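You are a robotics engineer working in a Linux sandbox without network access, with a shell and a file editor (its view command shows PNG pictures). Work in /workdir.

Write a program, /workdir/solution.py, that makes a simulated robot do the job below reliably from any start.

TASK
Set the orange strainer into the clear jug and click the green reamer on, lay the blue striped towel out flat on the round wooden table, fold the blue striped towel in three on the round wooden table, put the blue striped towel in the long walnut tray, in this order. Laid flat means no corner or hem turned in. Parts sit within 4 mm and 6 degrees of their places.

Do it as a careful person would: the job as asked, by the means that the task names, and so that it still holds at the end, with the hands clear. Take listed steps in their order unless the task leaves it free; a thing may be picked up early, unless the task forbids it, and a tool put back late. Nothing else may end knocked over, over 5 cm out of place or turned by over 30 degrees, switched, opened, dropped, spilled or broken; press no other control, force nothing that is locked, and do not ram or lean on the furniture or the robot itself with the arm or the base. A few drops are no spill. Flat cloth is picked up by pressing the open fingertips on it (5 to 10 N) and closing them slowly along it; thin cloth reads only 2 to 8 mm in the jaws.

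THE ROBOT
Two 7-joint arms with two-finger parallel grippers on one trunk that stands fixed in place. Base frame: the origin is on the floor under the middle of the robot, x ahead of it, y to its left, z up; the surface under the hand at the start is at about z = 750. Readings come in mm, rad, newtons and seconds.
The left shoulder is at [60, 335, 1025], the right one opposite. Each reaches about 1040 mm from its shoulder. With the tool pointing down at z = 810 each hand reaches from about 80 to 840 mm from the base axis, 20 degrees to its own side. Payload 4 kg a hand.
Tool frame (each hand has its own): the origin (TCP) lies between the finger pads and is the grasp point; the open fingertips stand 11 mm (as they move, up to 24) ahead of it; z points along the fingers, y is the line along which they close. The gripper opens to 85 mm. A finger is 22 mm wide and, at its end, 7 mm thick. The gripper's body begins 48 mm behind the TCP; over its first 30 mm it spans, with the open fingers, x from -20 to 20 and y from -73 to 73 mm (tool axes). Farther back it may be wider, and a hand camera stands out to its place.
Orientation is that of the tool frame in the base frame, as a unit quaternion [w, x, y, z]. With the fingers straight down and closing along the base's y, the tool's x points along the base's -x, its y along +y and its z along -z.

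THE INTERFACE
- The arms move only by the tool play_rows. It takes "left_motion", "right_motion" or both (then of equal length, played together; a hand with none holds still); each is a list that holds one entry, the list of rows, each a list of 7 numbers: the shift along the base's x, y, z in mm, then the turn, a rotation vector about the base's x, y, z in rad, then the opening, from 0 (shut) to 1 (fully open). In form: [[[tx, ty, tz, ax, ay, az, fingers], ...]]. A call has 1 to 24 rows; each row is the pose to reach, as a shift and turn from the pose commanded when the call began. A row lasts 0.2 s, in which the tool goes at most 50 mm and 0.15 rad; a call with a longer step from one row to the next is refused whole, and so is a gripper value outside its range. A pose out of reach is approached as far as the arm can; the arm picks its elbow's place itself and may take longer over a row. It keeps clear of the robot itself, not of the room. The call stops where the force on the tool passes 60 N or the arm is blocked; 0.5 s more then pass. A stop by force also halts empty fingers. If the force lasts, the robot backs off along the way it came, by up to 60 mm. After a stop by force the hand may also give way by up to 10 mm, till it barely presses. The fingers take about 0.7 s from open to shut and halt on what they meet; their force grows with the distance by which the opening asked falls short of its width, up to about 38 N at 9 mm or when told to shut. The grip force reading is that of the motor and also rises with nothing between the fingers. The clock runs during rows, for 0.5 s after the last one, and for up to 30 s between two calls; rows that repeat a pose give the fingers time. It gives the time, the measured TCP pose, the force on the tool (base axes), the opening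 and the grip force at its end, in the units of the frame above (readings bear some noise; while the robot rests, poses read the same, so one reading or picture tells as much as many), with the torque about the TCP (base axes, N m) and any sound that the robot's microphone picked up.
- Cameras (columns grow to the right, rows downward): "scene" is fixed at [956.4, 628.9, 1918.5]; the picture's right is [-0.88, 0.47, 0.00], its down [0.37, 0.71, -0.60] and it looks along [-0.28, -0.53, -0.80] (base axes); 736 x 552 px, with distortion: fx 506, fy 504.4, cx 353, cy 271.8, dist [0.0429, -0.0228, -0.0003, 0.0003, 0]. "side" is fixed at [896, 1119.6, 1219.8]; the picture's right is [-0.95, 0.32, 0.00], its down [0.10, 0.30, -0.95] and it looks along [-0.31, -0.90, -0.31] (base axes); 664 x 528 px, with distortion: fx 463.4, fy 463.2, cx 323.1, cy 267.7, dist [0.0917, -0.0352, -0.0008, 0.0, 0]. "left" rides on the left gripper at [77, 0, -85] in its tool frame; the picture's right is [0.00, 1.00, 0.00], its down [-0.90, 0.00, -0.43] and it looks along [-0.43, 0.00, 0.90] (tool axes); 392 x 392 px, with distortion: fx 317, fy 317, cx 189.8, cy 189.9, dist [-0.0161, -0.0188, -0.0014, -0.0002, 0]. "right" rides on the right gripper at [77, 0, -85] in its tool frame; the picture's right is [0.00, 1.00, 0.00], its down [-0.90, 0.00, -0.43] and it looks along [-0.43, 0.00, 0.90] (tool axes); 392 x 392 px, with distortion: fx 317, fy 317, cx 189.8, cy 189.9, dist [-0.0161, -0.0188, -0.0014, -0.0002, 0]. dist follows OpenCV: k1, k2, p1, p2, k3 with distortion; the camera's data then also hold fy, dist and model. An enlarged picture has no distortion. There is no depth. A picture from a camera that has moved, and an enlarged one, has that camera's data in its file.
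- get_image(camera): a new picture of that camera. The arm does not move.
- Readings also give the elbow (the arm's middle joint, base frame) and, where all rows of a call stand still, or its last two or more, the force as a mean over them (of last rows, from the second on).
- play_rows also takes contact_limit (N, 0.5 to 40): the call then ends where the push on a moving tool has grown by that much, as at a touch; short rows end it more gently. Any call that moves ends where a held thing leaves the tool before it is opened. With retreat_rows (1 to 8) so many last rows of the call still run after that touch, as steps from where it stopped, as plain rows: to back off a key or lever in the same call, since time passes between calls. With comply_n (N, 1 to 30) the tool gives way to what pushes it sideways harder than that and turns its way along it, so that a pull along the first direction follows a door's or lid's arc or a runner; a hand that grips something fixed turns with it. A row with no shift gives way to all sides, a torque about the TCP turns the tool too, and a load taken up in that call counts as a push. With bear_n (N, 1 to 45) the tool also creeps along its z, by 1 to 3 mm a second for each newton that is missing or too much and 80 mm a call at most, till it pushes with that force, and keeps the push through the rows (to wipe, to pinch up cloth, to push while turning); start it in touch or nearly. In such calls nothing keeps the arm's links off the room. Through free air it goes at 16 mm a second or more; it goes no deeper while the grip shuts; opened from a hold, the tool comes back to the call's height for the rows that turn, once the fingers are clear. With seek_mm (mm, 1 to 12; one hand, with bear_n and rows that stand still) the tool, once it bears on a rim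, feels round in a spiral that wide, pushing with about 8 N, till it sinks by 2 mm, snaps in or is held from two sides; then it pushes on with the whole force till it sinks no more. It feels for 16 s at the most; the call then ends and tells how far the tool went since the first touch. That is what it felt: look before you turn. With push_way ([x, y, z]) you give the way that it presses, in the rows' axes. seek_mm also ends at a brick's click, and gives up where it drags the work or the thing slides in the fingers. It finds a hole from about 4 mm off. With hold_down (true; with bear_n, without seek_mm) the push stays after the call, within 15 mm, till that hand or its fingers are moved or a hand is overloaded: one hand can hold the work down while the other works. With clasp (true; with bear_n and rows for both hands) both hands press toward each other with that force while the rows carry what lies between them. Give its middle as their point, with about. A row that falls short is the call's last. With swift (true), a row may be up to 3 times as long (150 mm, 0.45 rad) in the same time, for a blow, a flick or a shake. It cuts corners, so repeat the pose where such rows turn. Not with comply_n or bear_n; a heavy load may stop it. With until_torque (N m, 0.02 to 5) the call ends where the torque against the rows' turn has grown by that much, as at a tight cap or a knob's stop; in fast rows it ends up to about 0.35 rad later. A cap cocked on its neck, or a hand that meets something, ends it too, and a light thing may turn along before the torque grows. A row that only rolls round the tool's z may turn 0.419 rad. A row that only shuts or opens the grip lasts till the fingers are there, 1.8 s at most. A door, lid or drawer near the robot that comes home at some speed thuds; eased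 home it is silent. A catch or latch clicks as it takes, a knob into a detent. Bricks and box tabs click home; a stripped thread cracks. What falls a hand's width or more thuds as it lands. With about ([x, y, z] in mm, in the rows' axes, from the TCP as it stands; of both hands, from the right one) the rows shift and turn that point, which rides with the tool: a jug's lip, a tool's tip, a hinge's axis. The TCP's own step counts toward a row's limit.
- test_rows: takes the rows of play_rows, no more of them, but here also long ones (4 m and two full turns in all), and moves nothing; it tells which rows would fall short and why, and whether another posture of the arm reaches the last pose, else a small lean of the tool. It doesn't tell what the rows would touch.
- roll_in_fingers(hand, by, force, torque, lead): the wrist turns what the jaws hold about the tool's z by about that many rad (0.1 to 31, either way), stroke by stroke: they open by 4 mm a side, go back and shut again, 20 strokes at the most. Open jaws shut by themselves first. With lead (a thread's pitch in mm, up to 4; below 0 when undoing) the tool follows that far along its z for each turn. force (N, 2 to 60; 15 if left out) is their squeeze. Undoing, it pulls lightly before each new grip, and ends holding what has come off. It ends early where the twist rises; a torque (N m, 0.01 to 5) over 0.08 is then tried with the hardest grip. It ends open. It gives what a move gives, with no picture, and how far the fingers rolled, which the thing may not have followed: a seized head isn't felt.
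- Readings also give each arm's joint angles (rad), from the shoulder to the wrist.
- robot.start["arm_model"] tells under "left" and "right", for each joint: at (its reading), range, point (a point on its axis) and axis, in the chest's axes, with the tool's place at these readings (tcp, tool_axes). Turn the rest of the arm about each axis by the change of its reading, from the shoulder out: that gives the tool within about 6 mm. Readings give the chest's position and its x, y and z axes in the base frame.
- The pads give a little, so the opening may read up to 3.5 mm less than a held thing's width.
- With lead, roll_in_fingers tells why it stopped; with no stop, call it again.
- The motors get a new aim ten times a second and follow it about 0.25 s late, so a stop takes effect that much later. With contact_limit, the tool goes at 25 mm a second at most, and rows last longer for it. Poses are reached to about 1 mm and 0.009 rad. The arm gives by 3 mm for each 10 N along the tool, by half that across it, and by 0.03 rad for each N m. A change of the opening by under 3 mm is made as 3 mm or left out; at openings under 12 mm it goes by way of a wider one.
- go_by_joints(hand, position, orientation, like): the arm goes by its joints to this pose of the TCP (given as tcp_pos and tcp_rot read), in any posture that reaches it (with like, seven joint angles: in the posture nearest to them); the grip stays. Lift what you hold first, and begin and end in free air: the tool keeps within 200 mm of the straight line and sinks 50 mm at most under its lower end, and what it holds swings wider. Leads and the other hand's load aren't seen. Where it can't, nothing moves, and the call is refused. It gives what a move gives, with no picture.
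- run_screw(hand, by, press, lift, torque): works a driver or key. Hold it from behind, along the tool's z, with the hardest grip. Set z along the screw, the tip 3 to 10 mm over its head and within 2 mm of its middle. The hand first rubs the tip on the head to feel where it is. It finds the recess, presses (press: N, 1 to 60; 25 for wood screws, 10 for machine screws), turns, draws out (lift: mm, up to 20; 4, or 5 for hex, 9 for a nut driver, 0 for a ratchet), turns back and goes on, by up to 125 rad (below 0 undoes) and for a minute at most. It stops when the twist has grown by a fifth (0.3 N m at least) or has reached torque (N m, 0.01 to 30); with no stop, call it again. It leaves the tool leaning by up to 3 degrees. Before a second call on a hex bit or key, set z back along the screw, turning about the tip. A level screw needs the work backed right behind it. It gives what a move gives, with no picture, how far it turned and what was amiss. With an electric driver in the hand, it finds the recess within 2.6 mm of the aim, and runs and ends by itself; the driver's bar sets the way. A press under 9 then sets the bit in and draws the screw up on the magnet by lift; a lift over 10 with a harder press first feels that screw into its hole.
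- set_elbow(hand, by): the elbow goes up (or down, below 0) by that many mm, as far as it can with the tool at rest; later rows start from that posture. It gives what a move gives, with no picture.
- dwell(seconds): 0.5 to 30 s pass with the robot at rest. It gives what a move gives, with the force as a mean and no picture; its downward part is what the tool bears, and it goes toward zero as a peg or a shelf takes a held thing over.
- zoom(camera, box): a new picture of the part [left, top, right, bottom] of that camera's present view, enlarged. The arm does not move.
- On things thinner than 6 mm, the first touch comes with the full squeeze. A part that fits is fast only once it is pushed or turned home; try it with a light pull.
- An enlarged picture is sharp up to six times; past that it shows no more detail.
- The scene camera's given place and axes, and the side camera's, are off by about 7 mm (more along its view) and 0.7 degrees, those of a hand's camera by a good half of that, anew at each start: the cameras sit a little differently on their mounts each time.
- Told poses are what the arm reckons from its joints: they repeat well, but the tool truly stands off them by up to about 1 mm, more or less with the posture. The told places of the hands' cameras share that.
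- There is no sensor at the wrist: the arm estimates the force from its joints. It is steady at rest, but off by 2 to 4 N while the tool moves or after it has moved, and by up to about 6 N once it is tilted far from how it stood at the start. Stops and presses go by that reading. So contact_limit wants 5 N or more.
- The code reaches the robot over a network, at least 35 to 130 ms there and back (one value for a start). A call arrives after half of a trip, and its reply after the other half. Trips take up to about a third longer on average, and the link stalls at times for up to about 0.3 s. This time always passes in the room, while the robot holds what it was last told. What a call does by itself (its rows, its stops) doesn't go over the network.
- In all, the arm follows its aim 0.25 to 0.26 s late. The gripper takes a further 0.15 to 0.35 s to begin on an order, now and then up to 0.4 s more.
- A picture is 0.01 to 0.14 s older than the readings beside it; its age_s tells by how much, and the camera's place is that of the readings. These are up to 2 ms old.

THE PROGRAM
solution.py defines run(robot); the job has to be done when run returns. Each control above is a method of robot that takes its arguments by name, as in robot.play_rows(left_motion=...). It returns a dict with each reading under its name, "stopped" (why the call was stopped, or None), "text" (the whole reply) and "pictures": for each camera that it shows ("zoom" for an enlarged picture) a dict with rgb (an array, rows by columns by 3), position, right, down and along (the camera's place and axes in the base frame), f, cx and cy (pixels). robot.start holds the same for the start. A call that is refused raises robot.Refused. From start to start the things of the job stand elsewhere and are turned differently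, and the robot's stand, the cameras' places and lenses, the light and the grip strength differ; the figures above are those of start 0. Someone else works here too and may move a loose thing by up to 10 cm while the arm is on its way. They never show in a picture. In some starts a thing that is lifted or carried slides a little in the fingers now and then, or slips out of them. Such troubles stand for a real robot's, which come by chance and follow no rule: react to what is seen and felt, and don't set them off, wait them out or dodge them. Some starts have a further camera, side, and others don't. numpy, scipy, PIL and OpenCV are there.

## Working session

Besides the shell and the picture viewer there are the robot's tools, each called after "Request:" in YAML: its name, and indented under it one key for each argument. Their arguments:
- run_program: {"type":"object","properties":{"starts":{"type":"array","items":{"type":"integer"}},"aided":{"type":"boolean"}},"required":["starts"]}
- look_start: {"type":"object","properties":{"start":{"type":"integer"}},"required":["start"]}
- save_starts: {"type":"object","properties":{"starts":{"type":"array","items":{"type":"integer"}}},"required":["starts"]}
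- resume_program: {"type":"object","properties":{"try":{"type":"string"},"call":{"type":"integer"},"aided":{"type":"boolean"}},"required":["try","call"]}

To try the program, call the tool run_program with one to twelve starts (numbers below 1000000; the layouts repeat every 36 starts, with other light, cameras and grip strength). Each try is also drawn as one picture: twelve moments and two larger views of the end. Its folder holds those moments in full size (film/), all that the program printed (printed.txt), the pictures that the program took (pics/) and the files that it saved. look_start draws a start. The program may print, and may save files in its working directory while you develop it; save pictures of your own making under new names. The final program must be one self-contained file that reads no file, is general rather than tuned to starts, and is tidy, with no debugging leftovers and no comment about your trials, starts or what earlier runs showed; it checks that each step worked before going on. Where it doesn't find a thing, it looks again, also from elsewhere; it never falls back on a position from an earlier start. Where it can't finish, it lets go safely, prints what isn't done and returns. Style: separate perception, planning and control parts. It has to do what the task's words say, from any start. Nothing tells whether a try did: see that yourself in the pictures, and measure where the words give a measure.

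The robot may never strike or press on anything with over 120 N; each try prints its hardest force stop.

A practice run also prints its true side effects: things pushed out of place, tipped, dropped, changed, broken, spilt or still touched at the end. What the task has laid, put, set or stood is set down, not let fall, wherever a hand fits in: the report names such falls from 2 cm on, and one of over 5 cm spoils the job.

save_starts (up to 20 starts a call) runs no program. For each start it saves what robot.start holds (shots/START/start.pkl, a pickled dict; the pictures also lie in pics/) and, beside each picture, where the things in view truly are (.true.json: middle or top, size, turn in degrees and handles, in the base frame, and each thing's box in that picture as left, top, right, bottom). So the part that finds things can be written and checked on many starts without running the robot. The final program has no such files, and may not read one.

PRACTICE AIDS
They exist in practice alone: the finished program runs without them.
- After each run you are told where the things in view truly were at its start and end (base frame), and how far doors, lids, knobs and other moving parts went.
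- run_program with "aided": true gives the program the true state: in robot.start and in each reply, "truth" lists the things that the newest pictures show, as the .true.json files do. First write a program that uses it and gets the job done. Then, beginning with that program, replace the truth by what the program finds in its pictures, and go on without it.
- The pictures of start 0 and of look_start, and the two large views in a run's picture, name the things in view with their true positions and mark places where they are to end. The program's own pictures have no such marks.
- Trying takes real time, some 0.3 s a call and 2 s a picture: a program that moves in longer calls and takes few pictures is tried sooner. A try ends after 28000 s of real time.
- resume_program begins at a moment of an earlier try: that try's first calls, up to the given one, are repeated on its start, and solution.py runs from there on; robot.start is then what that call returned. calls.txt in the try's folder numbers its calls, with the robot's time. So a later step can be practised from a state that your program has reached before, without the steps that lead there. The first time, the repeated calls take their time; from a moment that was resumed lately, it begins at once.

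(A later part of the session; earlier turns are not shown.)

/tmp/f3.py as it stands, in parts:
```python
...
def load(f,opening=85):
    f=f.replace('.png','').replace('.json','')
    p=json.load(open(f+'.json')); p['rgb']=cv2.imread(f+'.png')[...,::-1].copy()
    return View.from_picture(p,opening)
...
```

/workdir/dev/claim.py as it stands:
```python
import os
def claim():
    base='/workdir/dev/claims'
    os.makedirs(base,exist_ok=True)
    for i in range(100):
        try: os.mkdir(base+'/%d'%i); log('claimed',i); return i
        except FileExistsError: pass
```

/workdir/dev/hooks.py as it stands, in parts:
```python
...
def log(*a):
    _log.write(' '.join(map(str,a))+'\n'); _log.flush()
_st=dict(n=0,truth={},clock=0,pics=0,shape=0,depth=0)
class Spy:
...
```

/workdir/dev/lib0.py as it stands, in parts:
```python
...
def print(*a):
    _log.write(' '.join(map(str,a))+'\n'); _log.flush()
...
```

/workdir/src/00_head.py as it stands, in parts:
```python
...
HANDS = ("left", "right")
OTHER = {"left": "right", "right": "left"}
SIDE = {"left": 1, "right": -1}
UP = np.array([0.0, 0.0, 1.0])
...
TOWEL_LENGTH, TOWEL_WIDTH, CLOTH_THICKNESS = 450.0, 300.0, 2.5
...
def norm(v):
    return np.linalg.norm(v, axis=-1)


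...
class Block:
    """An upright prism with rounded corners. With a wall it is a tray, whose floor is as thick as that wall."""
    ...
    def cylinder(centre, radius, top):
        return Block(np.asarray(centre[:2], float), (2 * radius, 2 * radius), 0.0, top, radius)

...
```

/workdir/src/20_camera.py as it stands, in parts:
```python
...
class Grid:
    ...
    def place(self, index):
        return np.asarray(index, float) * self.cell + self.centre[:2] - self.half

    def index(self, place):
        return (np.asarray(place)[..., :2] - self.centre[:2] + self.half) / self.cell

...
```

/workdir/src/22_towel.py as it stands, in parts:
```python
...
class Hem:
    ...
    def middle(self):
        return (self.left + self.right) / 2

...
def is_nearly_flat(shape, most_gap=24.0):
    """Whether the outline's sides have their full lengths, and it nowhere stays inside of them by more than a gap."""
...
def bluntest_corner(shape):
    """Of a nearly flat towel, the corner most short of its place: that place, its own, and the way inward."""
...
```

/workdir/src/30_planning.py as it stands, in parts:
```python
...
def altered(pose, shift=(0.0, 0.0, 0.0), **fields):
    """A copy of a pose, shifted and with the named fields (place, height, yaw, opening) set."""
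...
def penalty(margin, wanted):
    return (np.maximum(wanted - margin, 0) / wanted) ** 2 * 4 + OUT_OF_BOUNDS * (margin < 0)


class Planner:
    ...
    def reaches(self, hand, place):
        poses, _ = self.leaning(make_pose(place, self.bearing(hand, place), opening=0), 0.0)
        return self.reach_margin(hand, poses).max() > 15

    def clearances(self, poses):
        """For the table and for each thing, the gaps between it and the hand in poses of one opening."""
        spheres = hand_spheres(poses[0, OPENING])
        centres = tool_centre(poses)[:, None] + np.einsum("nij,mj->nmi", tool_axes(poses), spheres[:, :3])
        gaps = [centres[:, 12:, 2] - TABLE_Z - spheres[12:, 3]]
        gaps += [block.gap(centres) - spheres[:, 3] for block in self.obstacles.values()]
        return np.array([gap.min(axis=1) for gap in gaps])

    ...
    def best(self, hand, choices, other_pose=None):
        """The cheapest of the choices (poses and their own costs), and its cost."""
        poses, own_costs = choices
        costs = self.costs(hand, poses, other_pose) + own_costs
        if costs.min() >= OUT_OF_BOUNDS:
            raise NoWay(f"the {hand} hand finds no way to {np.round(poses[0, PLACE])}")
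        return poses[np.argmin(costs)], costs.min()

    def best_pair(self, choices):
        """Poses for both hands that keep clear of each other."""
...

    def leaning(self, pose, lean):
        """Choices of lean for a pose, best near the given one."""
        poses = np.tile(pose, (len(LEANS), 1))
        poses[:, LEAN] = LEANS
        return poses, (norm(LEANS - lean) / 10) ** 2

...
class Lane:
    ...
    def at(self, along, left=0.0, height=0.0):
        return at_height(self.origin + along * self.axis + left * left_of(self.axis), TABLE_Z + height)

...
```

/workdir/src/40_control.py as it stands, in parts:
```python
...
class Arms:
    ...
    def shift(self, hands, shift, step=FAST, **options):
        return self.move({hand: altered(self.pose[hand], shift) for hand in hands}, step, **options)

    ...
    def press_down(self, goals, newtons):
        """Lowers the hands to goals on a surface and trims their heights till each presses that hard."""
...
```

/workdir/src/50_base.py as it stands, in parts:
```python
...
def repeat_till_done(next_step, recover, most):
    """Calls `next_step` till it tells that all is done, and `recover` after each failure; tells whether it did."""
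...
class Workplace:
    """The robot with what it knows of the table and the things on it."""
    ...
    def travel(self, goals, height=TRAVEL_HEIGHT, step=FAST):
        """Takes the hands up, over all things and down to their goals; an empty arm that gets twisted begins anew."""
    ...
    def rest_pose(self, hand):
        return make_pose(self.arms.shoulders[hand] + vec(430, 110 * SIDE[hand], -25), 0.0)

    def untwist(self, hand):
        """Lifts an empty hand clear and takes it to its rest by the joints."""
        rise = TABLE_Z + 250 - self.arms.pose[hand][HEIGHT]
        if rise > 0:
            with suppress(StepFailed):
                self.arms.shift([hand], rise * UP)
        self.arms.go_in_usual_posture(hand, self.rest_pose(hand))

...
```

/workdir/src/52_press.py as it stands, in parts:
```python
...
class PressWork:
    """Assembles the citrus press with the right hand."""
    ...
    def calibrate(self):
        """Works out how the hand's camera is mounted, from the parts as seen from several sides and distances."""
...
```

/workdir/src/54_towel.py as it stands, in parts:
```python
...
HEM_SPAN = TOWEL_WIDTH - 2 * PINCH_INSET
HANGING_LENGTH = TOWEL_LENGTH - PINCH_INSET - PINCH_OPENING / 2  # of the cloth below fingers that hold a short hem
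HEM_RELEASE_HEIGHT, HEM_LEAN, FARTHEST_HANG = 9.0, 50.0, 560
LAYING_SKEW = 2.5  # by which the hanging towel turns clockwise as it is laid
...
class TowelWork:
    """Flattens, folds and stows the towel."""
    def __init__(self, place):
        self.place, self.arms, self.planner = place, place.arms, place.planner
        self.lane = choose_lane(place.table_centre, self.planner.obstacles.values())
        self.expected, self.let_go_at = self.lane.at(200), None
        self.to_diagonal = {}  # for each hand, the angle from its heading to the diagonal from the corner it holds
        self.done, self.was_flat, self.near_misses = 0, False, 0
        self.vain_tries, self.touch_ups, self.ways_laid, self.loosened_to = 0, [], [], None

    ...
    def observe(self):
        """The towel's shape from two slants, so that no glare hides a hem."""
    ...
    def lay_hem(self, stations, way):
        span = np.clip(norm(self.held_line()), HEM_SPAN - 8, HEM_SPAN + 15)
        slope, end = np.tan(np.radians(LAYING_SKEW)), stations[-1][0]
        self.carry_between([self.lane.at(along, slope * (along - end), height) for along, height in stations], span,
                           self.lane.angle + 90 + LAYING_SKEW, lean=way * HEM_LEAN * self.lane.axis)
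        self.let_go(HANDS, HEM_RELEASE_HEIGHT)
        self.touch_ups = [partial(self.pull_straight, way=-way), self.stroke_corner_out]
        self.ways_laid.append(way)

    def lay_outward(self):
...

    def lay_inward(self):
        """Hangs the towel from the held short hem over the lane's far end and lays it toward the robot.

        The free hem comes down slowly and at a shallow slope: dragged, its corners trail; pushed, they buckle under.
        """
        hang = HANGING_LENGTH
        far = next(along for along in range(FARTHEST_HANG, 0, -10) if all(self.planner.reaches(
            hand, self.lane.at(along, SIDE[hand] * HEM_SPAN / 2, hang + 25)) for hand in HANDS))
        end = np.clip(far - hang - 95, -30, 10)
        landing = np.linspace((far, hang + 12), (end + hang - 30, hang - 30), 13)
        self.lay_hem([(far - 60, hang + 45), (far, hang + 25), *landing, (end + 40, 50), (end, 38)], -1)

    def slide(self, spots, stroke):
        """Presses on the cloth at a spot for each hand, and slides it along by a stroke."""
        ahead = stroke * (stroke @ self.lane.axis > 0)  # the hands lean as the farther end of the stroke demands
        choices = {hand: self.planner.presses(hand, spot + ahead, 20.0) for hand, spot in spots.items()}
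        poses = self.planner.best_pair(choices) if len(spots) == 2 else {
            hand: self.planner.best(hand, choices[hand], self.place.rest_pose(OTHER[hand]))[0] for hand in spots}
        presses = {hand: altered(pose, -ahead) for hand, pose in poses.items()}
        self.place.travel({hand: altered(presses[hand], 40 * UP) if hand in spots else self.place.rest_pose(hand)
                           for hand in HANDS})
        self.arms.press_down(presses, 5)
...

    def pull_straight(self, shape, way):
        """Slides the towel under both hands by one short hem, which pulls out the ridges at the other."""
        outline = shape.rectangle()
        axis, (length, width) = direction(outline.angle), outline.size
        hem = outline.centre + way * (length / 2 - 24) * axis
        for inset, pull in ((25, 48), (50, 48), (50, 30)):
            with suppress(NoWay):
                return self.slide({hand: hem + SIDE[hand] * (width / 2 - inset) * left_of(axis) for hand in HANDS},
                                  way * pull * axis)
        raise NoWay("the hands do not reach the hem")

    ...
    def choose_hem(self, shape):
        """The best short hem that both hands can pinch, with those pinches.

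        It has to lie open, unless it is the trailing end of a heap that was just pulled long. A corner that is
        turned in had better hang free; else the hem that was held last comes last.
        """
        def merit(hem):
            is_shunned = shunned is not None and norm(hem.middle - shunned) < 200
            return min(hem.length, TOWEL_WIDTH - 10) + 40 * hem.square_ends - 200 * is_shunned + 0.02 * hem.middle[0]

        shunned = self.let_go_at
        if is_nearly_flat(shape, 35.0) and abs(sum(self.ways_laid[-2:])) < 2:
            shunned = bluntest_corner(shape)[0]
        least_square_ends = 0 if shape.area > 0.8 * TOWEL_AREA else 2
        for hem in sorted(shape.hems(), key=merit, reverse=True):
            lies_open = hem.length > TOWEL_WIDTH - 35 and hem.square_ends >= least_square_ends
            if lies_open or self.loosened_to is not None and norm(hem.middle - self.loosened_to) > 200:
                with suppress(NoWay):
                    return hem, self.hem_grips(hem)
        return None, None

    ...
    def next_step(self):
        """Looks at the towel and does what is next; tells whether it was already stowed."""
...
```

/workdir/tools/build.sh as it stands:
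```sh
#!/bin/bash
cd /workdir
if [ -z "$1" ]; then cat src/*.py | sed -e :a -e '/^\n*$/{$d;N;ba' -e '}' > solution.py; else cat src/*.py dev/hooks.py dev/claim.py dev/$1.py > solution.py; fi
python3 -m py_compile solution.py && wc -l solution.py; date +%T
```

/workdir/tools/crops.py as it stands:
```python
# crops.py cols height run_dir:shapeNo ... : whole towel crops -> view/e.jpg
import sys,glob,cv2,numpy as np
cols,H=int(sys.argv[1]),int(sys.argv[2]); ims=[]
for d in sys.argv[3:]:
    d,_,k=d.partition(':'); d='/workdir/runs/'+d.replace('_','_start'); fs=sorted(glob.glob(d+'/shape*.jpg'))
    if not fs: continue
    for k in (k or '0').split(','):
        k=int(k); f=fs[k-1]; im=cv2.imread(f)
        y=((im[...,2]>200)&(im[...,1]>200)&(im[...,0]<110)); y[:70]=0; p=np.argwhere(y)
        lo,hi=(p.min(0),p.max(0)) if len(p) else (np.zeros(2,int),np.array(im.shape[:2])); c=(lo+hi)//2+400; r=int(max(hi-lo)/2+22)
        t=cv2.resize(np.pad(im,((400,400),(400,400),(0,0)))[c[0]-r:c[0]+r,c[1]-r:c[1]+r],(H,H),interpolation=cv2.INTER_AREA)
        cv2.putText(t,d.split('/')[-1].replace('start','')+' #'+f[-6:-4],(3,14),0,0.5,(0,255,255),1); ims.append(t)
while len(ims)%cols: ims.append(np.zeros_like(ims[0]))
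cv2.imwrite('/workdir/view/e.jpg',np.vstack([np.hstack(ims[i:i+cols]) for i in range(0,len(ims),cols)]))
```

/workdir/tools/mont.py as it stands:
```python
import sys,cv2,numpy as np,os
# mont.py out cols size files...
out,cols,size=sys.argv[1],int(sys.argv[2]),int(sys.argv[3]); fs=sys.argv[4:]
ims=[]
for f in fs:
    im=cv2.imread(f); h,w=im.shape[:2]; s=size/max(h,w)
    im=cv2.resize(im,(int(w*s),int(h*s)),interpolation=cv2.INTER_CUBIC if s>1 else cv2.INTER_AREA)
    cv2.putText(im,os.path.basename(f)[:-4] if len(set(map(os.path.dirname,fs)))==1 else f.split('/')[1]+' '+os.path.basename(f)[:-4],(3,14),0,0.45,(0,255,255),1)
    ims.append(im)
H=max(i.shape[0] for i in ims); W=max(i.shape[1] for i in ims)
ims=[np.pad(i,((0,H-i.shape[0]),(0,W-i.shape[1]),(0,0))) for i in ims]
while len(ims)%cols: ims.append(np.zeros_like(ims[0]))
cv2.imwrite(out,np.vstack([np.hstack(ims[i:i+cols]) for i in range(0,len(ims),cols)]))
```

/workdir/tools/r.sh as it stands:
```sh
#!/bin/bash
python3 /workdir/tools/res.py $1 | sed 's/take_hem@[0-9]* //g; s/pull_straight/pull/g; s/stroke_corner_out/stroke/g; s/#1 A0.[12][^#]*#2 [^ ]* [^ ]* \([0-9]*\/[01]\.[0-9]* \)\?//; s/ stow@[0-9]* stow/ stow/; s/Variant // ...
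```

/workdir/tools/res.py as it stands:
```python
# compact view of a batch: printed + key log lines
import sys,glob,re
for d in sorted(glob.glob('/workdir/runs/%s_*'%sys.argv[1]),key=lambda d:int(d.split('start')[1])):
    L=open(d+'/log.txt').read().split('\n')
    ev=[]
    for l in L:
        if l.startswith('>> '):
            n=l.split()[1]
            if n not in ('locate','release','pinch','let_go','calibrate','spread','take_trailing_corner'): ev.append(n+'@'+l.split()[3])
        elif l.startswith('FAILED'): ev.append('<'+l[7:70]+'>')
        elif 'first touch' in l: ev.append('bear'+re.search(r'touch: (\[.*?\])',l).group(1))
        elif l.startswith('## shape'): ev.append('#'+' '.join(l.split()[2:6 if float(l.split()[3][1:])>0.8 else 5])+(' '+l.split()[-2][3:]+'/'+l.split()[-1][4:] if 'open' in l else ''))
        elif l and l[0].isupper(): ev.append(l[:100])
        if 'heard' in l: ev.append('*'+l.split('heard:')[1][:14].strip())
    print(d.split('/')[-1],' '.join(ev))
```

```bash
cd /workdir; python3 tools/crops.py 6 260 066_0:5 066_1:4 066_12:5 066_2:4 066_35:5 066_7:7 066_0:7 066_1:6 066_12:7 066_2:5 066_35:7 066_7:9; cp view/e.jpg view/e1.jpg; python3 tools/mont.py view/f.jpg 5 320 runs/066_start{0,1,12,35,7}/after.jpg
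```

```text
(no output)
```

View /workdir/view/e1.jpg

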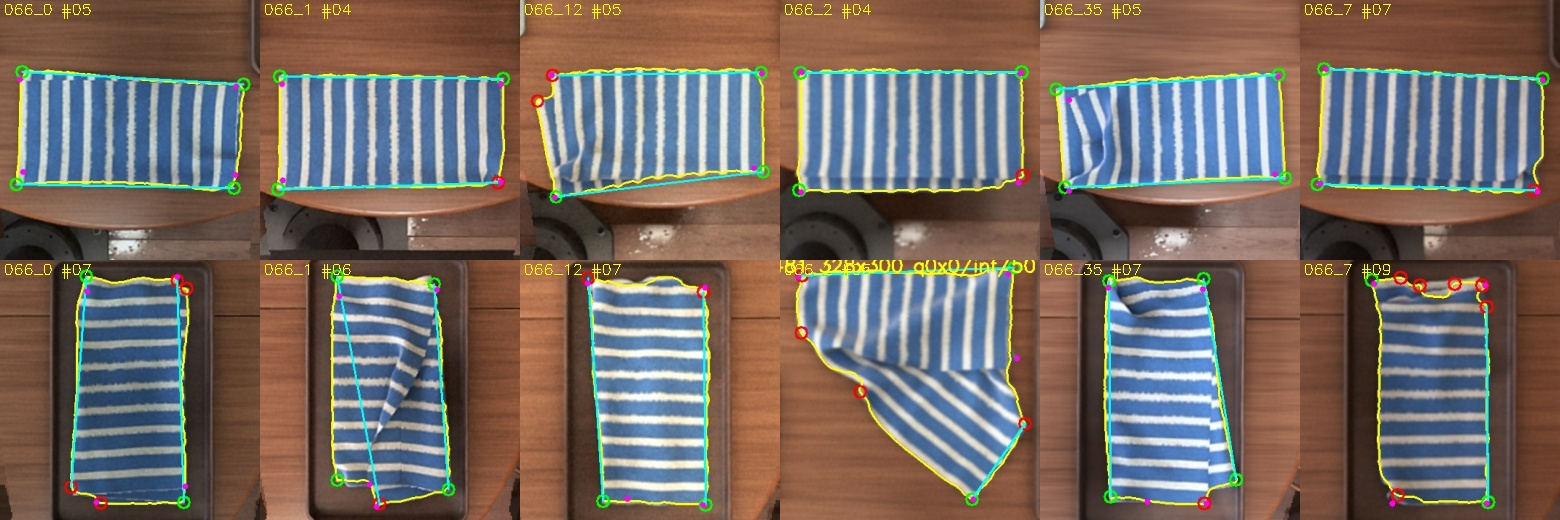

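View /workdir/view/f.jpg

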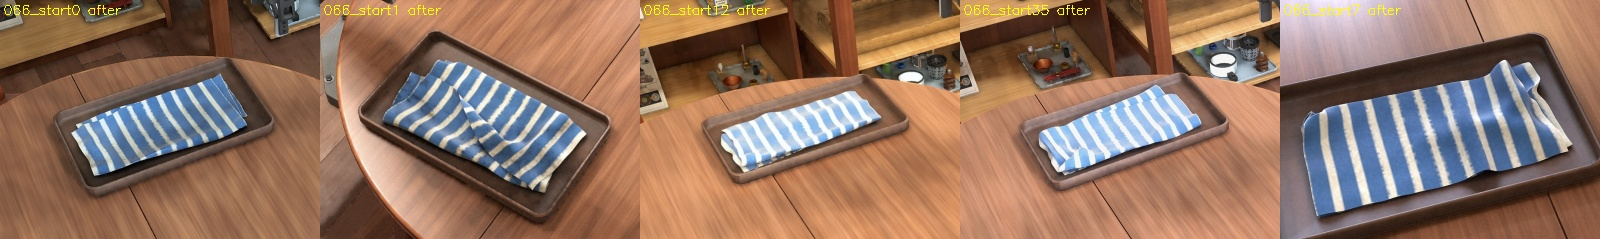

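```bash
cd /workdir; grep -n "pull_straight" -A9 runs/066_start16/log.txt | cut -c1-260 | head -24; grep "lane\|## shape [34]" runs/066_start16/log.txt | cut -c1-330; python3 - <<'E'
import json,glob
for f in glob.glob('/workdir/shots/16/pics/*scene.true.json')[:1]:
    for t in json.load(open(f)) if isinstance(json.load(open(f)),list) else json.load(open(f))['things']:
        print({k:t[k] for k in t if k in('name','centre','top','size','turn')})
E
grep ">> fold" -A14 runs/066_start35/log.txt | cut -c1-250
```

```text
61:>> pull_straight call 52 t128
62-     53  134.0 n20 | l [ 714.9 -202.6  818.4] F[-1.3  0.9 -0.6] w20.0 g0 s6 J38,66 | r [ 748.9 -456.7  817.4] F[ 0.3  0.1 -0.8] w19.6 g0 s4 J-8,58
63-     54  136.8 n11 | l [ 715.3 -203.3  780.3] F[-2.6  0.5  4.3] w20.0 g0 s6 J38,69 | r [ 748.8 -457.3  777. ] F[0.6 0.3 1.9] w19.6 g0 s4 J-9,61
64-     55  138.6 n6 | l [ 762.9 -199.2  778.4] F[-0.5  0.1  3.4] w19.6 g0 s9 J35,76 | r [ 795.9 -452.6  777. ] F[-1.8  0.7  3.4] w19.6 g0 s4 J-8,69
65-     56  139.8 n2 | l [ 762.3 -196.7  814.2] F[-0.3 -0.2  0.3] w20.0 g0 s9 J35,73 | r [ 796.4 -451.9  814.5] F[ 0.2  0.3 -1.4] w19.6 g0 s4 J-8,67
66-     57  145.7 n20 | l [ 491.6  444.7 1024.1] F[-0.3 -0.9 -0.6] w85.2 g0 s1 J-16,20 | r [ 565.9 -371.1 1199.2] F[-0.5  0.2 -1. ] w84.8 g0 s0 J-5,9
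67-     59  148.5 n6 | r [ 397.9 -370.8 1178.6] F[-0.8  0.6 -0.7] w84.8 g0 s-5 J-6,-23
68-## shape 4 A0.982 453x300 q449x290/9/70 h[298, 277] cut 0 [([382, -537], 1, 1), ([825, -470], -1, 1), ([784, -192], 1, 0), ([765, -181], 1, 0), ([337, -243], -1, 1)] T[[338, -241, 751], [382, -533, 753], [819, -471, 751], [765, -201, 751]] top762 open0.99
69->> stroke_corner_out call 60 t148
70-     61  155.1 n20 | l [ 760.5 -197.2  815.9] F[-1.   1.2 -1.4] w19.6 g0 s5 J39,73 | r [ 486.9 -444.6 1023.6] F[-1.9 -0.4  0. ] w84.8 g0 s2 J-10,19
lane [-435.   10.] 0.0
## shape 3 A0.962 451x299 q438x295/27/63 h[298, 276] cut 0 [([341, -526], 1, 1), ([777, -475], -1, 1), ([744, -198], 1, 1), ([337, -230], -1, 0)] T[[325, -237, 715], [338, -524, 746], [772, -476, 751], [725, -208, 751]] top760 open0.98
## shape 4 A0.982 453x300 q449x290/9/70 h[298, 277] cut 0 [([382, -537], 1, 1), ([825, -470], -1, 1), ([784, -192], 1, 0), ([765, -181], 1, 0), ([337, -243], -1, 1)] T[[338, -241, 751], [382, -533, 753], [819, -471, 751], [765, -201, 751]] top762 open0.99
{'name': 'press jug', 'centre': [616.0, -141.0, 784.0], 'size': [60.0, 58.0, 60.0]}
{'name': 'press strainer', 'centre': [701.0, -141.0, 767.0], 'size': [63.0, 63.0, 26.0]}
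{'name': 'reamer', 'centre': [656.0, -56.0, 776.0], 'size': [34.0, 34.0, 44.0]}
{'name': 'blue striped towel', 'centre': [586.0, -368.0, 770.0]}
{'name': 'round wooden table', 'top': [833.0, -381.0, 750.0], 'size': [960.0, 960.0]}
{'name': 'long walnut tray inside', 'top': [721.0, -656.0, 755.0], 'size': [210.0, 360.0]}
{'name': 'press tray', 'centre': [656.0, -101.0, 756.0], 'size': [180.0, 180.0, 12.0]}
>> fold call 63 t152
>> pinch call 63 t152
     64  159.9 n24 | l [ 651.9 -230.3  805.7] F[-0.3 -0.1  1.9] w46.0 g0 s15 J39,73 | r [ 664.1 -493.6  801.8] F[-0.6 -1.6  3. ] w46.0 g0 s13 J-8,56
     65  162.3 n9 | l [ 652.  -230.8  773.9] F[0.6 0.5 3.5] w46.0 g1 s16 J39,75 | r [ 665.  -493.7  773.1] F[-2.9 -1.2 10.6] w46.0 g1 s13 J-8,59
     66  163.0 n1 | l [ 652.1 -230.9  773.7] F[0.4 1.3 6. ] w46.0 g1 s16 J39,75
     67  163.8 n1 | l [ 652.2 -230.9  773.6] F[-0.5  2.2  7.6] w46.0 g1 s16 J39,75
     68  169.4 n1 | l [ 653.  -232.3  776.2] F[ 0.4 -2.5  8. ] w13.2 g1 s16 J39,75 | r [ 666.3 -493.6  775.9] F[-0.5 -1.5 12.9] w13.2 g0 s13 J-8,58
     69  170.2 n1 | l [ 653.  -232.3  776.2] F[ 1.5 -3.6  5.2] w13.2 g0 s16 J39,75 | r [ 665.3 -493.4  776. ] F[ 0.6 -1.1  6.5] w13.2 g0 s13 J-8,58
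     70  171.8 n1 | l [ 651.  -232.8  776.1] F[-0.1 -2.5  5.6] w2.3 g41 s15 J39,75 | r [ 664.6 -493.3  775.9] F[-0.2  0.4  7. ] w2.3 g41 s13 J-8,58
     71  172.9 n3 | l [ 651.6 -231.6  796.3] F[-0.6 -2.9  1.6] w2.3 g42 s15 J39,74 | r [ 664.1 -493.7  798.6] F[-1.   2.1  1.9] w2.3 g42 s13 J-8,57
     72  177.2 n18 | l [ 371.7 -239.4  795.4] F[ 0.7 -1.7  1.9] w2.3 g41 s5 J60,49 | r [ 383.5 -501.7  798.1] F[0.9 1.5 2.7] w2.3 g42 s7 J-17,32
>> let_go call 72 t177
     73  178.1 n1 | l [ 371.9 -239.5  790.5] F[ 0.6 -1.9  1.6] w2.3 g42 s5 J60,49 | r [ 384.5 -501.7  787.2] F[-0.5  0.6  5. ] w2.3 g42 s7 J-18,33
     74  181.4 n5 | l [ 371.9 -238.5  788.4] F[ 0.6 -0.1  1.2] w61.9 g0 s5 J60,50 | r [ 384.3 -502.3  786.4] F[-0.6 -0.6  2. ] w61.9 g0 s7 J-18,33
     75  182.8 n3 | l [ 364.9 -229.   847.4] F[ 0.1 -1.2  1. ] w61.9 g0 s6 J59,43 | r [ 383.9 -502.3  846.8] F[ 1.  -0.9  1.3] w61.9 g0 s8 J-14,25
```

```bash
cd /workdir; cp -r src src_bak_0135; python3 - <<'E'
import re
p='src/54_towel.py'; s=open(p).read()
a=s.index('    def lay_inward(self):'); b=s.index('    def pull_straight(self')
s=s[:a]+'''    def lay_inward(self):
        """Hangs the towel from the held short hem over the lane's far end and lays it toward the robot."""
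        hang = HANGING_LENGTH
        far = next(along for along in range(FARTHEST_HANG, 0, -10) if all(self.planner.reaches(
            hand, self.lane.at(along, SIDE[hand] * HEM_SPAN / 2, hang + 25)) for hand in HANDS))
        end = np.clip(far - hang - 55, 5, 20)
        self.lay_hem([(far - 60, hang + 45), (far, hang + 25), (far - 70, hang - 25), (far - 280, 175),
                      (end + 40, 50), (end, 38)], -1)

    def slide(self, spots, stroke):
        """Presses on the cloth at a spot for each hand, and slides it along by a stroke."""
        choices = {hand: self.planner.strokes(hand, spot, stroke) for hand, spot in spots.items()}
        presses = self.planner.best_pair(choices) if len(spots) == 2 else {
            hand: self.planner.best(hand, choices[hand], self.place.rest_pose(OTHER[hand]))[0] for hand in spots}
        self.place.travel({hand: altered(presses[hand], 40 * UP) if hand in spots else self.place.rest_pose(hand)
                           for hand in HANDS})
        self.arms.press_down(presses, 5)
        self.arms.shift(spots, stroke, 8)
        self.arms.shift(spots, 40 * UP, 20)

'''+s[b:]
s=s.replace('''        It has to lie open, unless it is the trailing end of a heap that was just pulled long. A corner that is
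        turned in had better hang free; else the hem that was held last comes last.
        """
        def merit(hem):
            is_shunned = shunned is not None and norm(hem.middle - shunned) < 200
            return min(hem.length, TOWEL_WIDTH - 10) + 40 * hem.square_ends - 200 * is_shunned + 0.02 * hem.middle[0]

        shunned = self.let_go_at
        if is_nearly_flat(shape, 35.0) and abs(sum(self.ways_laid[-2:])) < 2:
            shunned = bluntest_corner(shape)[0]
''','''        It has to lie open, unless it is the trailing end of a heap that was just pulled long. A hem with a corner
        that is turned in comes first, as the pinch straightens it; else the hem that was held last comes last.
        """
        def merit(hem):
            if is_nearly_flat(shape, 45.0):
                return -norm(hem.middle - bluntest_corner(shape)[0])
            just_held = self.let_go_at is not None and norm(hem.middle - self.let_go_at) < 200
            return min(hem.length, TOWEL_WIDTH - 10) + 40 * hem.square_ends - 200 * just_held + 0.02 * hem.middle[0]

''')
s=s.replace("        self.ways_laid.append(way)\n","")
s=s.replace("self.vain_tries, self.touch_ups, self.ways_laid, self.loosened_to = 0, [], [], None","self.vain_tries, self.touch_ups, self.loosened_to = 0, [], None")
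s=s.replace("9.0, 50.0, 560","9.0, 50.0, 500")
open(p,'w').write(s)
p='src/30_planning.py'; s=open(p).read()
s=s.replace('''    def leaning(self, pose, lean):''','''    def strokes(self, hand, place, stroke):
        """Choices of pose that press on the table at a place and stay in reach and clear all along a stroke."""
        poses, costs = self.presses(hand, place, 20.0)
        for share in (0.0, 0.5, 1.0):
            moved = poses + np.append(share * stroke, np.zeros(5))
            costs = costs + penalty(self.clearances(moved)[1:].min(axis=0) - 6, 6)
        return poses, costs + self.costs(hand, moved)

    def leaning(self, pose, lean):''')
open(p,'w').write(s)
E
cat > dev/t8.py <<'E'
VARIANTS=['flip']
_fo=TowelWork.flatten_once
def run(robot):
    robot=Spy(robot); v=claim(); V=VARIANTS[v%len(VARIANTS)]; log('Variant',V)
    w=Workplace(robot)
    for h in HANDS: w.untwist(h)
    truth_into(w)
    tw=TowelWork(w); log('lane',tw.lane.origin-w.table_centre,tw.lane.angle)
    if V=='flip': TowelWork.lay_inward=TowelWork.lay_outward
    def step():
        if _st['clock']>115 and not tw.done or tw.done:
            tw.observe(); log('STOP'); return True
        return tw.next_step()
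    TowelWork.fold=lambda *a: None
    repeat_till_done(step,tw.put_down_what_is_held,14); log('DONE',tw.done,_st['clock'])
def truth_into(w):
    T=_st['truth']; C=np.array(T['round wooden table']['top'])[:2]; w.table_centre=C
    keep={'walnut tray':Block(C+[-112,-275],(370.,220.),0,775,wall=5),'press tray':Block(C+[-177,280],(180.,180.),0,762,wall=4),
        'jug':Block.cylinder(C+[-217,240],32,830),'reamer':Block.cylinder(C+[-217,240],15,860)}
    w.planner.obstacles=dict(keep); PressWork(w).calibrate(); w.planner.obstacles=keep
    return w
E
grep ">> lay_inward\|>> pull_str\|>> loosen" runs/066_start{0,12,3}/log.txt; rm -rf dev/claims; tools/build.sh t8
```

```text
runs/066_start0/log.txt:>> loosen call 17 t44
runs/066_start0/log.txt:>> lay_inward call 41 t104
runs/066_start0/log.txt:>> pull_straight call 53 t136
runs/066_start12/log.txt:>> loosen call 17 t43
runs/066_start12/log.txt:>> lay_inward call 42 t101
runs/066_start12/log.txt:>> pull_straight call 53 t130
runs/066_start3/log.txt:>> loosen call 17 t45
runs/066_start3/log.txt:>> lay_inward call 40 t100
runs/066_start3/log.txt:>> pull_straight call 51 t130
runs/066_start3/log.txt:>> lay_inward call 74 t192
2022 solution.py
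01:34:19
```

```bash
cd /workdir; sed -i 's/>115 and/>142 and/' dev/t8.py; rm -rf dev/claims; tools/build.sh t8
```

```text
2022 solution.py
01:34:27
```

Request:
run_program:
  starts: [0,1,2,3,4,7,12,13,16,24,29,35]
  aided: true

```text
start 0: the program ran to its end; ended at 159 s after 64 calls; force stops 0; side effects: none; picture: runs/067_start0/film.png
truly, at the start (base frame, mm): press jug middle [566.0, -41.0, 784.0], turned -90.0 degrees; press strainer middle [651.0, -41.0, 767.0], turned -90.0 degrees; reamer middle [606.0, 44.0, 776.0], turned -90.0 degrees; blue striped towel middle [536.0, -268.0, 770.0], its own corners [[426.0, -225.0, 756.0], [435.0, -333.0, 753.0], [564.0, -295.0, 780.0], [633.0, -205.0, 751.0]], 24% lying open; round wooden table top [783.0, -281.0, 750.0], turned -90.0 degrees; long walnut tray inside top [671.0, -556.0, 755.0], turned -90.0 degrees; press tray middle [606.0, -1.0, 756.0], turned -90.0 degrees
truly, at the end (base frame, mm): press jug middle [566.0, -41.0, 784.0], turned -90.0 degrees; press strainer middle [651.0, -41.0, 767.0], turned -90.0 degrees; reamer middle [606.0, 44.0, 776.0], turned -90.0 degrees; blue striped towel middle [585.0, -282.0, 752.0], its own corners [[736.0, -125.0, 752.0], [745.0, -406.0, 754.0], [375.0, -438.0, 753.0], [362.0, -147.0, 753.0]], 90% lying open; round wooden table top [783.0, -281.0, 750.0], turned -90.0 degrees; long walnut tray inside top [671.0, -556.0, 755.0], turned -90.0 degrees

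start 1: the program ran to its end; ended at 150 s after 60 calls; force stops 0; side effects: none; picture: runs/067_start1/film.png
truly, at the start (base frame, mm): press jug middle [516.0, 59.0, 784.0], turned -90.0 degrees; press strainer middle [601.0, 59.0, 767.0], turned -90.0 degrees; reamer middle [556.0, 144.0, 776.0], turned -90.0 degrees; blue striped towel middle [486.0, -168.0, 770.0], its own corners [[376.0, -125.0, 756.0], [385.0, -233.0, 753.0], [514.0, -195.0, 780.0], [583.0, -105.0, 751.0]], 24% lying open; round wooden table top [733.0, -181.0, 750.0], turned -90.0 degrees; long walnut tray inside top [621.0, -456.0, 755.0], turned -90.0 degrees; press tray middle [556.0, 99.0, 756.0], turned -90.0 degrees; long walnut tray middle [621.0, -456.0, 762.0], turned -90.0 degrees
truly, at the end (base frame, mm): press jug middle [516.0, 59.0, 784.0], turned -90.0 degrees; press strainer middle [601.0, 59.0, 767.0], turned -90.0 degrees; reamer middle [556.0, 144.0, 776.0], turned -90.0 degrees; blue striped towel middle [543.0, -188.0, 752.0], its own corners [[699.0, -28.0, 753.0], [696.0, -316.0, 753.0], [333.0, -344.0, 754.0], [319.0, -55.0, 754.0]], 90% lying open; round wooden table top [733.0, -181.0, 750.0], turned -90.0 degrees; long walnut tray inside top [621.0, -456.0, 755.0], turned -90.0 degrees; press tray middle [556.0, 99.0, 756.0], turned -90.0 degrees

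start 2: the program ran to its end; ended at 156 s after 63 calls; force stops 0; side effects: none; picture: runs/067_start2/film.png
truly, at the start (base frame, mm): press jug middle [616.0, -41.0, 784.0], turned -90.0 degrees; press strainer middle [701.0, -41.0, 767.0], turned -90.0 degrees; reamer middle [656.0, 44.0, 776.0], turned -90.0 degrees; blue striped towel middle [586.0, -268.0, 770.0], its own corners [[476.0, -225.0, 756.0], [485.0, -333.0, 753.0], [614.0, -295.0, 780.0], [683.0, -205.0, 751.0]], 24% lying open; round wooden table top [833.0, -281.0, 750.0], turned -90.0 degrees; long walnut tray inside top [721.0, -556.0, 755.0], turned -90.0 degrees; press tray middle [656.0, -1.0, 756.0], turned -90.0 degrees
truly, at the end (base frame, mm): press jug middle [616.0, -41.0, 784.0], turned -90.0 degrees; press strainer middle [701.0, -41.0, 767.0], turned -90.0 degrees; reamer middle [656.0, 44.0, 776.0], turned -90.0 degrees; blue striped towel middle [660.0, -291.0, 752.0], its own corners [[811.0, -132.0, 751.0], [819.0, -420.0, 756.0], [449.0, -447.0, 752.0], [437.0, -155.0, 753.0]], 89% lying open; round wooden table top [833.0, -281.0, 750.0], turned -90.0 degrees; long walnut tray inside top [721.0, -556.0, 755.0], turned -90.0 degrees

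start 3: the program ran to its end; ended at 175 s after 65 calls; force stops 0; side effects: none; picture: runs/067_start3/film.png
truly, at the start (base frame, mm): press jug middle [616.0, -91.0, 784.0], turned -90.0 degrees; press strainer middle [701.0, -91.0, 767.0], turned -90.0 degrees; reamer middle [656.0, -6.0, 776.0], turned -90.0 degrees; blue striped towel middle [586.0, -318.0, 770.0], its own corners [[476.0, -275.0, 756.0], [485.0, -383.0, 753.0], [614.0, -345.0, 780.0], [683.0, -255.0, 751.0]], 24% lying open; round wooden table top [833.0, -331.0, 750.0], turned -90.0 degrees; long walnut tray inside top [721.0, -606.0, 755.0], turned -90.0 degrees; press tray middle [656.0, -51.0, 756.0], turned -90.0 degrees
truly, at the end (base frame, mm): press jug middle [616.0, -91.0, 784.0], turned -90.0 degrees; press strainer middle [701.0, -91.0, 767.0], turned -90.0 degrees; reamer middle [656.0, -6.0, 776.0], turned -90.0 degrees; blue striped towel middle [693.0, -303.0, 752.0], its own corners [[489.0, -142.0, 755.0], [478.0, -435.0, 759.0], [847.0, -457.0, 753.0], [822.0, -175.0, 753.0]], 88% lying open; round wooden table top [833.0, -331.0, 750.0], turned -90.0 degrees; long walnut tray inside top [721.0, -606.0, 755.0], turned -90.0 degrees

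start 4: the program ran to its end; ended at 152 s after 62 calls; force stops 0; side effects: none; picture: runs/067_start4/film.png
truly, at the start (base frame, mm): press jug middle [666.0, 9.0, 784.0], turned -90.0 degrees; press strainer middle [751.0, 9.0, 767.0], turned -90.0 degrees; reamer middle [706.0, 94.0, 776.0], turned -90.0 degrees; blue striped towel middle [636.0, -218.0, 770.0], its own corners [[526.0, -175.0, 756.0], [535.0, -283.0, 753.0], [664.0, -245.0, 780.0], [733.0, -155.0, 751.0]], 24% lying open; round wooden table top [883.0, -231.0, 750.0], turned -90.0 degrees; long walnut tray inside top [771.0, -506.0, 755.0], turned -90.0 degrees; press tray middle [706.0, 49.0, 756.0], turned -90.0 degrees
truly, at the end (base frame, mm): press jug middle [666.0, 9.0, 784.0], turned -90.0 degrees; press strainer middle [751.0, 9.0, 767.0], turned -90.0 degrees; reamer middle [706.0, 94.0, 776.0], turned -90.0 degrees; blue striped towel middle [700.0, -232.0, 752.0], its own corners [[844.0, -79.0, 758.0], [841.0, -360.0, 753.0], [487.0, -383.0, 752.0], [480.0, -91.0, 754.0]], 90% lying open; round wooden table top [883.0, -231.0, 750.0], turned -90.0 degrees; long walnut tray inside top [771.0, -506.0, 755.0], turned -90.0 degrees

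start 7: the program ran to its end; ended at 169 s after 66 calls; force stops 0; side effects: none; picture: runs/067_start7/film.png
truly, at the start (base frame, mm): press jug middle [566.0, 9.0, 784.0], turned -90.0 degrees; press strainer middle [651.0, 9.0, 767.0], turned -90.0 degrees; reamer middle [606.0, 94.0, 776.0], turned -90.0 degrees; blue striped towel middle [536.0, -218.0, 770.0], its own corners [[426.0, -175.0, 756.0], [435.0, -283.0, 753.0], [564.0, -245.0, 780.0], [633.0, -155.0, 751.0]], 24% lying open; round wooden table top [783.0, -231.0, 750.0], turned -90.0 degrees; long walnut tray inside top [671.0, -506.0, 755.0], turned -90.0 degrees; press tray middle [606.0, 49.0, 756.0], turned -90.0 degrees
truly, at the end (base frame, mm): press jug middle [566.0, 9.0, 784.0], turned -90.0 degrees; press strainer middle [651.0, 9.0, 767.0], turned -90.0 degrees; reamer middle [606.0, 94.0, 776.0], turned -90.0 degrees; blue striped towel middle [634.0, -236.0, 752.0], its own corners [[409.0, -104.0, 760.0], [452.0, -392.0, 751.0], [794.0, -369.0, 753.0], [777.0, -80.0, 753.0]], 90% lying open; round wooden table top [783.0, -231.0, 750.0], turned -90.0 degrees; long walnut tray inside top [671.0, -506.0, 755.0], turned -90.0 degrees

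start 12: the program ran to its end; ended at 157 s after 63 calls; force stops 0; side effects: none; picture: runs/067_start12/film.png
truly, at the start (base frame, mm): press jug middle [616.0, -141.0, 784.0], turned -90.0 degrees; press strainer middle [701.0, -141.0, 767.0], turned -90.0 degrees; reamer middle [656.0, -56.0, 776.0], turned -90.0 degrees; blue striped towel middle [586.0, -368.0, 770.0], its own corners [[476.0, -325.0, 756.0], [485.0, -433.0, 753.0], [614.0, -395.0, 780.0], [683.0, -305.0, 751.0]], 24% lying open; round wooden table top [833.0, -381.0, 750.0], turned -90.0 degrees; long walnut tray inside top [721.0, -656.0, 755.0], turned -90.0 degrees; press tray middle [656.0, -101.0, 756.0], turned -90.0 degrees
truly, at the end (base frame, mm): press jug middle [616.0, -141.0, 784.0], turned -90.0 degrees; press strainer middle [701.0, -141.0, 767.0], turned -90.0 degrees; reamer middle [656.0, -56.0, 776.0], turned -90.0 degrees; blue striped towel middle [635.0, -394.0, 752.0], its own corners [[797.0, -236.0, 765.0], [785.0, -509.0, 766.0], [424.0, -555.0, 752.0], [408.0, -260.0, 751.0]], 92% lying open; round wooden table top [833.0, -381.0, 750.0], turned -90.0 degrees; long walnut tray inside top [721.0, -656.0, 755.0], turned -90.0 degrees; checked napkin middle [348.0, 536.0, 619.0], its own corners [[449.0, 600.0, 601.0], [445.0, 515.0, 601.0], [367.0, 398.0, 601.0], [273.0, 579.0, 605.0]], 29% lying open

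start 13: the program ran to its end; ended at 153 s after 60 calls; force stops 0; side effects: none; picture: runs/067_start13/film.png
truly, at the start (base frame, mm): press jug middle [666.0, 9.0, 784.0], turned -90.0 degrees; press strainer middle [751.0, 9.0, 767.0], turned -90.0 degrees; reamer middle [706.0, 94.0, 776.0], turned -90.0 degrees; blue striped towel middle [636.0, -218.0, 770.0], its own corners [[526.0, -175.0, 756.0], [535.0, -283.0, 753.0], [664.0, -245.0, 780.0], [733.0, -155.0, 751.0]], 24% lying open; round wooden table top [883.0, -231.0, 750.0], turned -90.0 degrees; long walnut tray inside top [771.0, -506.0, 755.0], turned -90.0 degrees
truly, at the end (base frame, mm): press jug middle [666.0, 9.0, 784.0], turned -90.0 degrees; press strainer middle [751.0, 9.0, 767.0], turned -90.0 degrees; reamer middle [706.0, 94.0, 776.0], turned -90.0 degrees; blue striped towel middle [699.0, -232.0, 751.0], its own corners [[842.0, -79.0, 752.0], [849.0, -368.0, 753.0], [485.0, -382.0, 753.0], [480.0, -89.0, 753.0]], 91% lying open; round wooden table top [883.0, -231.0, 750.0], turned -90.0 degrees; long walnut tray inside top [771.0, -506.0, 755.0], turned -90.0 degrees

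start 16: the program ran to its end; ended at 158 s after 60 calls; force stops 0; side effects: none; picture: runs/067_start16/film.png
truly, at the start (base frame, mm): press jug middle [616.0, -141.0, 784.0], turned -90.0 degrees; press strainer middle [701.0, -141.0, 767.0], turned -90.0 degrees; reamer middle [656.0, -56.0, 776.0], turned -90.0 degrees; blue striped towel middle [586.0, -368.0, 770.0], its own corners [[476.0, -325.0, 756.0], [485.0, -433.0, 753.0], [614.0, -395.0, 780.0], [683.0, -305.0, 751.0]], 24% lying open; round wooden table top [833.0, -381.0, 750.0], turned -90.0 degrees; long walnut tray inside top [721.0, -656.0, 755.0], turned -90.0 degrees; press tray middle [656.0, -101.0, 756.0], turned -90.0 degrees
truly, at the end (base frame, mm): press jug middle [616.0, -141.0, 784.0], turned -90.0 degrees; press strainer middle [701.0, -141.0, 767.0], turned -90.0 degrees; reamer middle [656.0, -56.0, 776.0], turned -90.0 degrees; blue striped towel middle [645.0, -370.0, 752.0], its own corners [[790.0, -230.0, 759.0], [794.0, -510.0, 753.0], [422.0, -508.0, 752.0], [435.0, -214.0, 754.0]], 90% lying open; round wooden table top [833.0, -381.0, 750.0], turned -90.0 degrees; long walnut tray inside top [721.0, -656.0, 755.0], turned -90.0 degrees; checked napkin middle [348.0, 536.0, 619.0], its own corners [[449.0, 600.0, 601.0], [445.0, 515.0, 601.0], [367.0, 398.0, 601.0], [273.0, 579.0, 605.0]], 29% lying open

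start 24: the program ran to its end; ended at 149 s after 59 calls; force stops 0; side effects: none; picture: runs/067_start24/film.png
truly, at the start (base frame, mm): press jug middle [666.0, 59.0, 784.0], turned -90.0 degrees; press strainer middle [751.0, 59.0, 767.0], turned -90.0 degrees; reamer middle [706.0, 144.0, 776.0], turned -90.0 degrees; blue striped towel middle [636.0, -168.0, 770.0], its own corners [[526.0, -125.0, 756.0], [535.0, -233.0, 753.0], [664.0, -195.0, 780.0], [733.0, -105.0, 751.0]], 24% lying open; round wooden table top [883.0, -181.0, 750.0], turned -90.0 degrees; long walnut tray inside top [771.0, -456.0, 755.0], turned -90.0 degrees; press tray middle [706.0, 99.0, 756.0], turned -90.0 degrees
truly, at the end (base frame, mm): press jug middle [666.0, 59.0, 784.0], turned -90.0 degrees; press strainer middle [751.0, 59.0, 767.0], turned -90.0 degrees; reamer middle [706.0, 144.0, 776.0], turned -90.0 degrees; blue striped towel middle [686.0, -175.0, 751.0], its own corners [[860.0, -25.0, 759.0], [853.0, -306.0, 754.0], [470.0, -326.0, 752.0], [465.0, -34.0, 753.0]], 93% lying open; round wooden table top [883.0, -181.0, 750.0], turned -90.0 degrees; long walnut tray inside top [771.0, -456.0, 755.0], turned -90.0 degrees

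start 29: the program ran to its end; ended at 160 s after 65 calls; force stops 0; side effects: none; picture: runs/067_start29/film.png
truly, at the start (base frame, mm): press jug middle [516.0, 9.0, 784.0], turned -90.0 degrees; press strainer middle [601.0, 9.0, 767.0], turned -90.0 degrees; reamer middle [556.0, 94.0, 776.0], turned -90.0 degrees; blue striped towel middle [486.0, -218.0, 770.0], its own corners [[376.0, -175.0, 756.0], [385.0, -283.0, 753.0], [514.0, -245.0, 780.0], [583.0, -155.0, 751.0]], 24% lying open; round wooden table top [733.0, -231.0, 750.0], turned -90.0 degrees; long walnut tray inside top [621.0, -506.0, 755.0], turned -90.0 degrees; press tray middle [556.0, 49.0, 756.0], turned -90.0 degrees; long walnut tray middle [621.0, -506.0, 762.0], turned -90.0 degrees
truly, at the end (base frame, mm): press jug middle [516.0, 9.0, 784.0], turned -90.0 degrees; press strainer middle [601.0, 9.0, 767.0], turned -90.0 degrees; reamer middle [556.0, 94.0, 776.0], turned -90.0 degrees; blue striped towel middle [526.0, -248.0, 752.0], its own corners [[687.0, -84.0, 755.0], [697.0, -370.0, 753.0], [321.0, -412.0, 751.0], [296.0, -123.0, 753.0]], 92% lying open; round wooden table top [733.0, -231.0, 750.0], turned -90.0 degrees; long walnut tray inside top [621.0, -506.0, 755.0], turned -90.0 degrees

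start 35: the program ran to its end; ended at 193 s after 76 calls; force stops 0; side effects: none; picture: runs/067_start35/film.png
truly, at the start (base frame, mm): press jug middle [616.0, -141.0, 784.0], turned -90.0 degrees; press strainer middle [701.0, -141.0, 767.0], turned -90.0 degrees; reamer middle [656.0, -56.0, 776.0], turned -90.0 degrees; blue striped towel middle [586.0, -368.0, 770.0], its own corners [[476.0, -325.0, 756.0], [485.0, -433.0, 753.0], [614.0, -395.0, 780.0], [683.0, -305.0, 751.0]], 24% lying open; round wooden table top [833.0, -381.0, 750.0], turned -90.0 degrees; long walnut tray inside top [721.0, -656.0, 755.0], turned -90.0 degrees; press tray middle [656.0, -101.0, 756.0], turned -90.0 degrees
truly, at the end (base frame, mm): press jug middle [616.0, -141.0, 784.0], turned -90.0 degrees; press strainer middle [701.0, -141.0, 767.0], turned -90.0 degrees; reamer middle [656.0, -56.0, 776.0], turned -90.0 degrees; blue striped towel middle [681.0, -357.0, 752.0], its own corners [[470.0, -204.0, 751.0], [464.0, -494.0, 751.0], [840.0, -505.0, 753.0], [827.0, -217.0, 753.0]], 90% lying open; round wooden table top [833.0, -381.0, 750.0], turned -90.0 degrees; long walnut tray inside top [721.0, -656.0, 755.0], turned -90.0 degrees; checked napkin middle [348.0, 536.0, 619.0], its own corners [[449.0, 600.0, 601.0], [445.0, 515.0, 601.0], [367.0, 398.0, 601.0], [273.0, 579.0, 605.0]], 29% lying open
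```

```bash
cd /workdir; python3 tools/crops.py 6 260 067_0:3,4 067_1:3,4 067_2:3,4 067_13:3,4 067_3:3,4 067_24:3,4; tools/r.sh 067 400
```

```text
067_start0 flip lay_outward@40 #3 A0.875 407x299 q394x292/4/76 770/0.89 pull@51 #4 A0.875 407x298 q396x293/3/0 770/0.90 #5 A0.877 411x299 q395x293/4/72 770/0.90 STOP DONE 0 159.0
067_start1 flip lay_outward@41 #3 A0.887 420x303 q395x294/7/78 770/0.90 pull@51 #4 A0.884 420x302 q396x294/7/80 769/0.90 STOP DONE 0 150.3
067_start2 flip lay_outward@40 #3 A0.879 413x300 q396x292/7/72 775/0.89 pull@51 #4 A0.881 414x300 q398x294/6/0 775/0.89 #5 A0.876 414x299 q397x293/8/69 775/0.89 STOP DONE 0 156.2
067_start3 flip lay_outward@39 #3 A0.849 400x297 q392x288/15/78 770/0.87 lay_outward@55 #4 A0.856 404x297 q388x295/8/80 773/0.88 STOP DONE 0 174.5
067_start4 flip lay_outward@42 #3 A0.881 407x299 q397x294/4/77 770/0.89 pull@54 #4 A0.884 408x299 q401x296/7/73 770/0.90 STOP DONE 0 152.3
067_start7 flip lay_outward@40 #3 A0.852 397x301 q380x291/7/77 779/0.86 lay_outward@57 #4 A0.879 406x302 q393x295/19/61 768/0.90 STOP DONE 0 169.1
067_start12 flip lay_outward@40 #3 A0.896 419x297 q412x293/19/55 778/0.91 pull@51 #4 A0.894 419x297 q411x294/18/36 777/0.92 #5 A0.897 419x299 q413x293/18/63 777/0.92 STOP DONE 0 156.8
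067_start13 flip lay_outward@41 #3 A0.876 406x302 q394x291/5/76 773/0.89 pull@52 #4 A0.880 405x303 q397x293/5/77 773/0.91 STOP DONE 0 152.7
067_start16 flip lay_outward@41 #3 A0.896 410x302 q402x298/6/75 768/0.89 pull@52 #4 A0.896 410x303 q402x297/5/76 768/0.90 STOP DONE 0 158.3
067_start24 flip lay_outward@40 #3 A0.907 422x298 q410x294/6/76 766/0.93 pull@51 #4 A0.909 423x296 q415x293/4/76 766/0.93 STOP DONE 0 149.1
067_start29 flip lay_outward@41 #3 A0.912 421x302 q415x293/5/74 772/0.92 pull@53 #4 A0.907 421x299 q414x292/11/0 771/0.92 #5 A0.903 423x297 q415x292/7/65 771/0.92 STOP DONE 0 160.2
067_start35 flip lay_outward@42 #3 A0.913 423x298 q413x295/6/73 774/0.93 pull@52 #4 A0.914 423x299 q412x295/6/77 774/0.93 stroke@60 lay_outward@66 #5 A0.882 406x301 q397x296/8/69 768/0.90 STOP DONE 0 192.8
```

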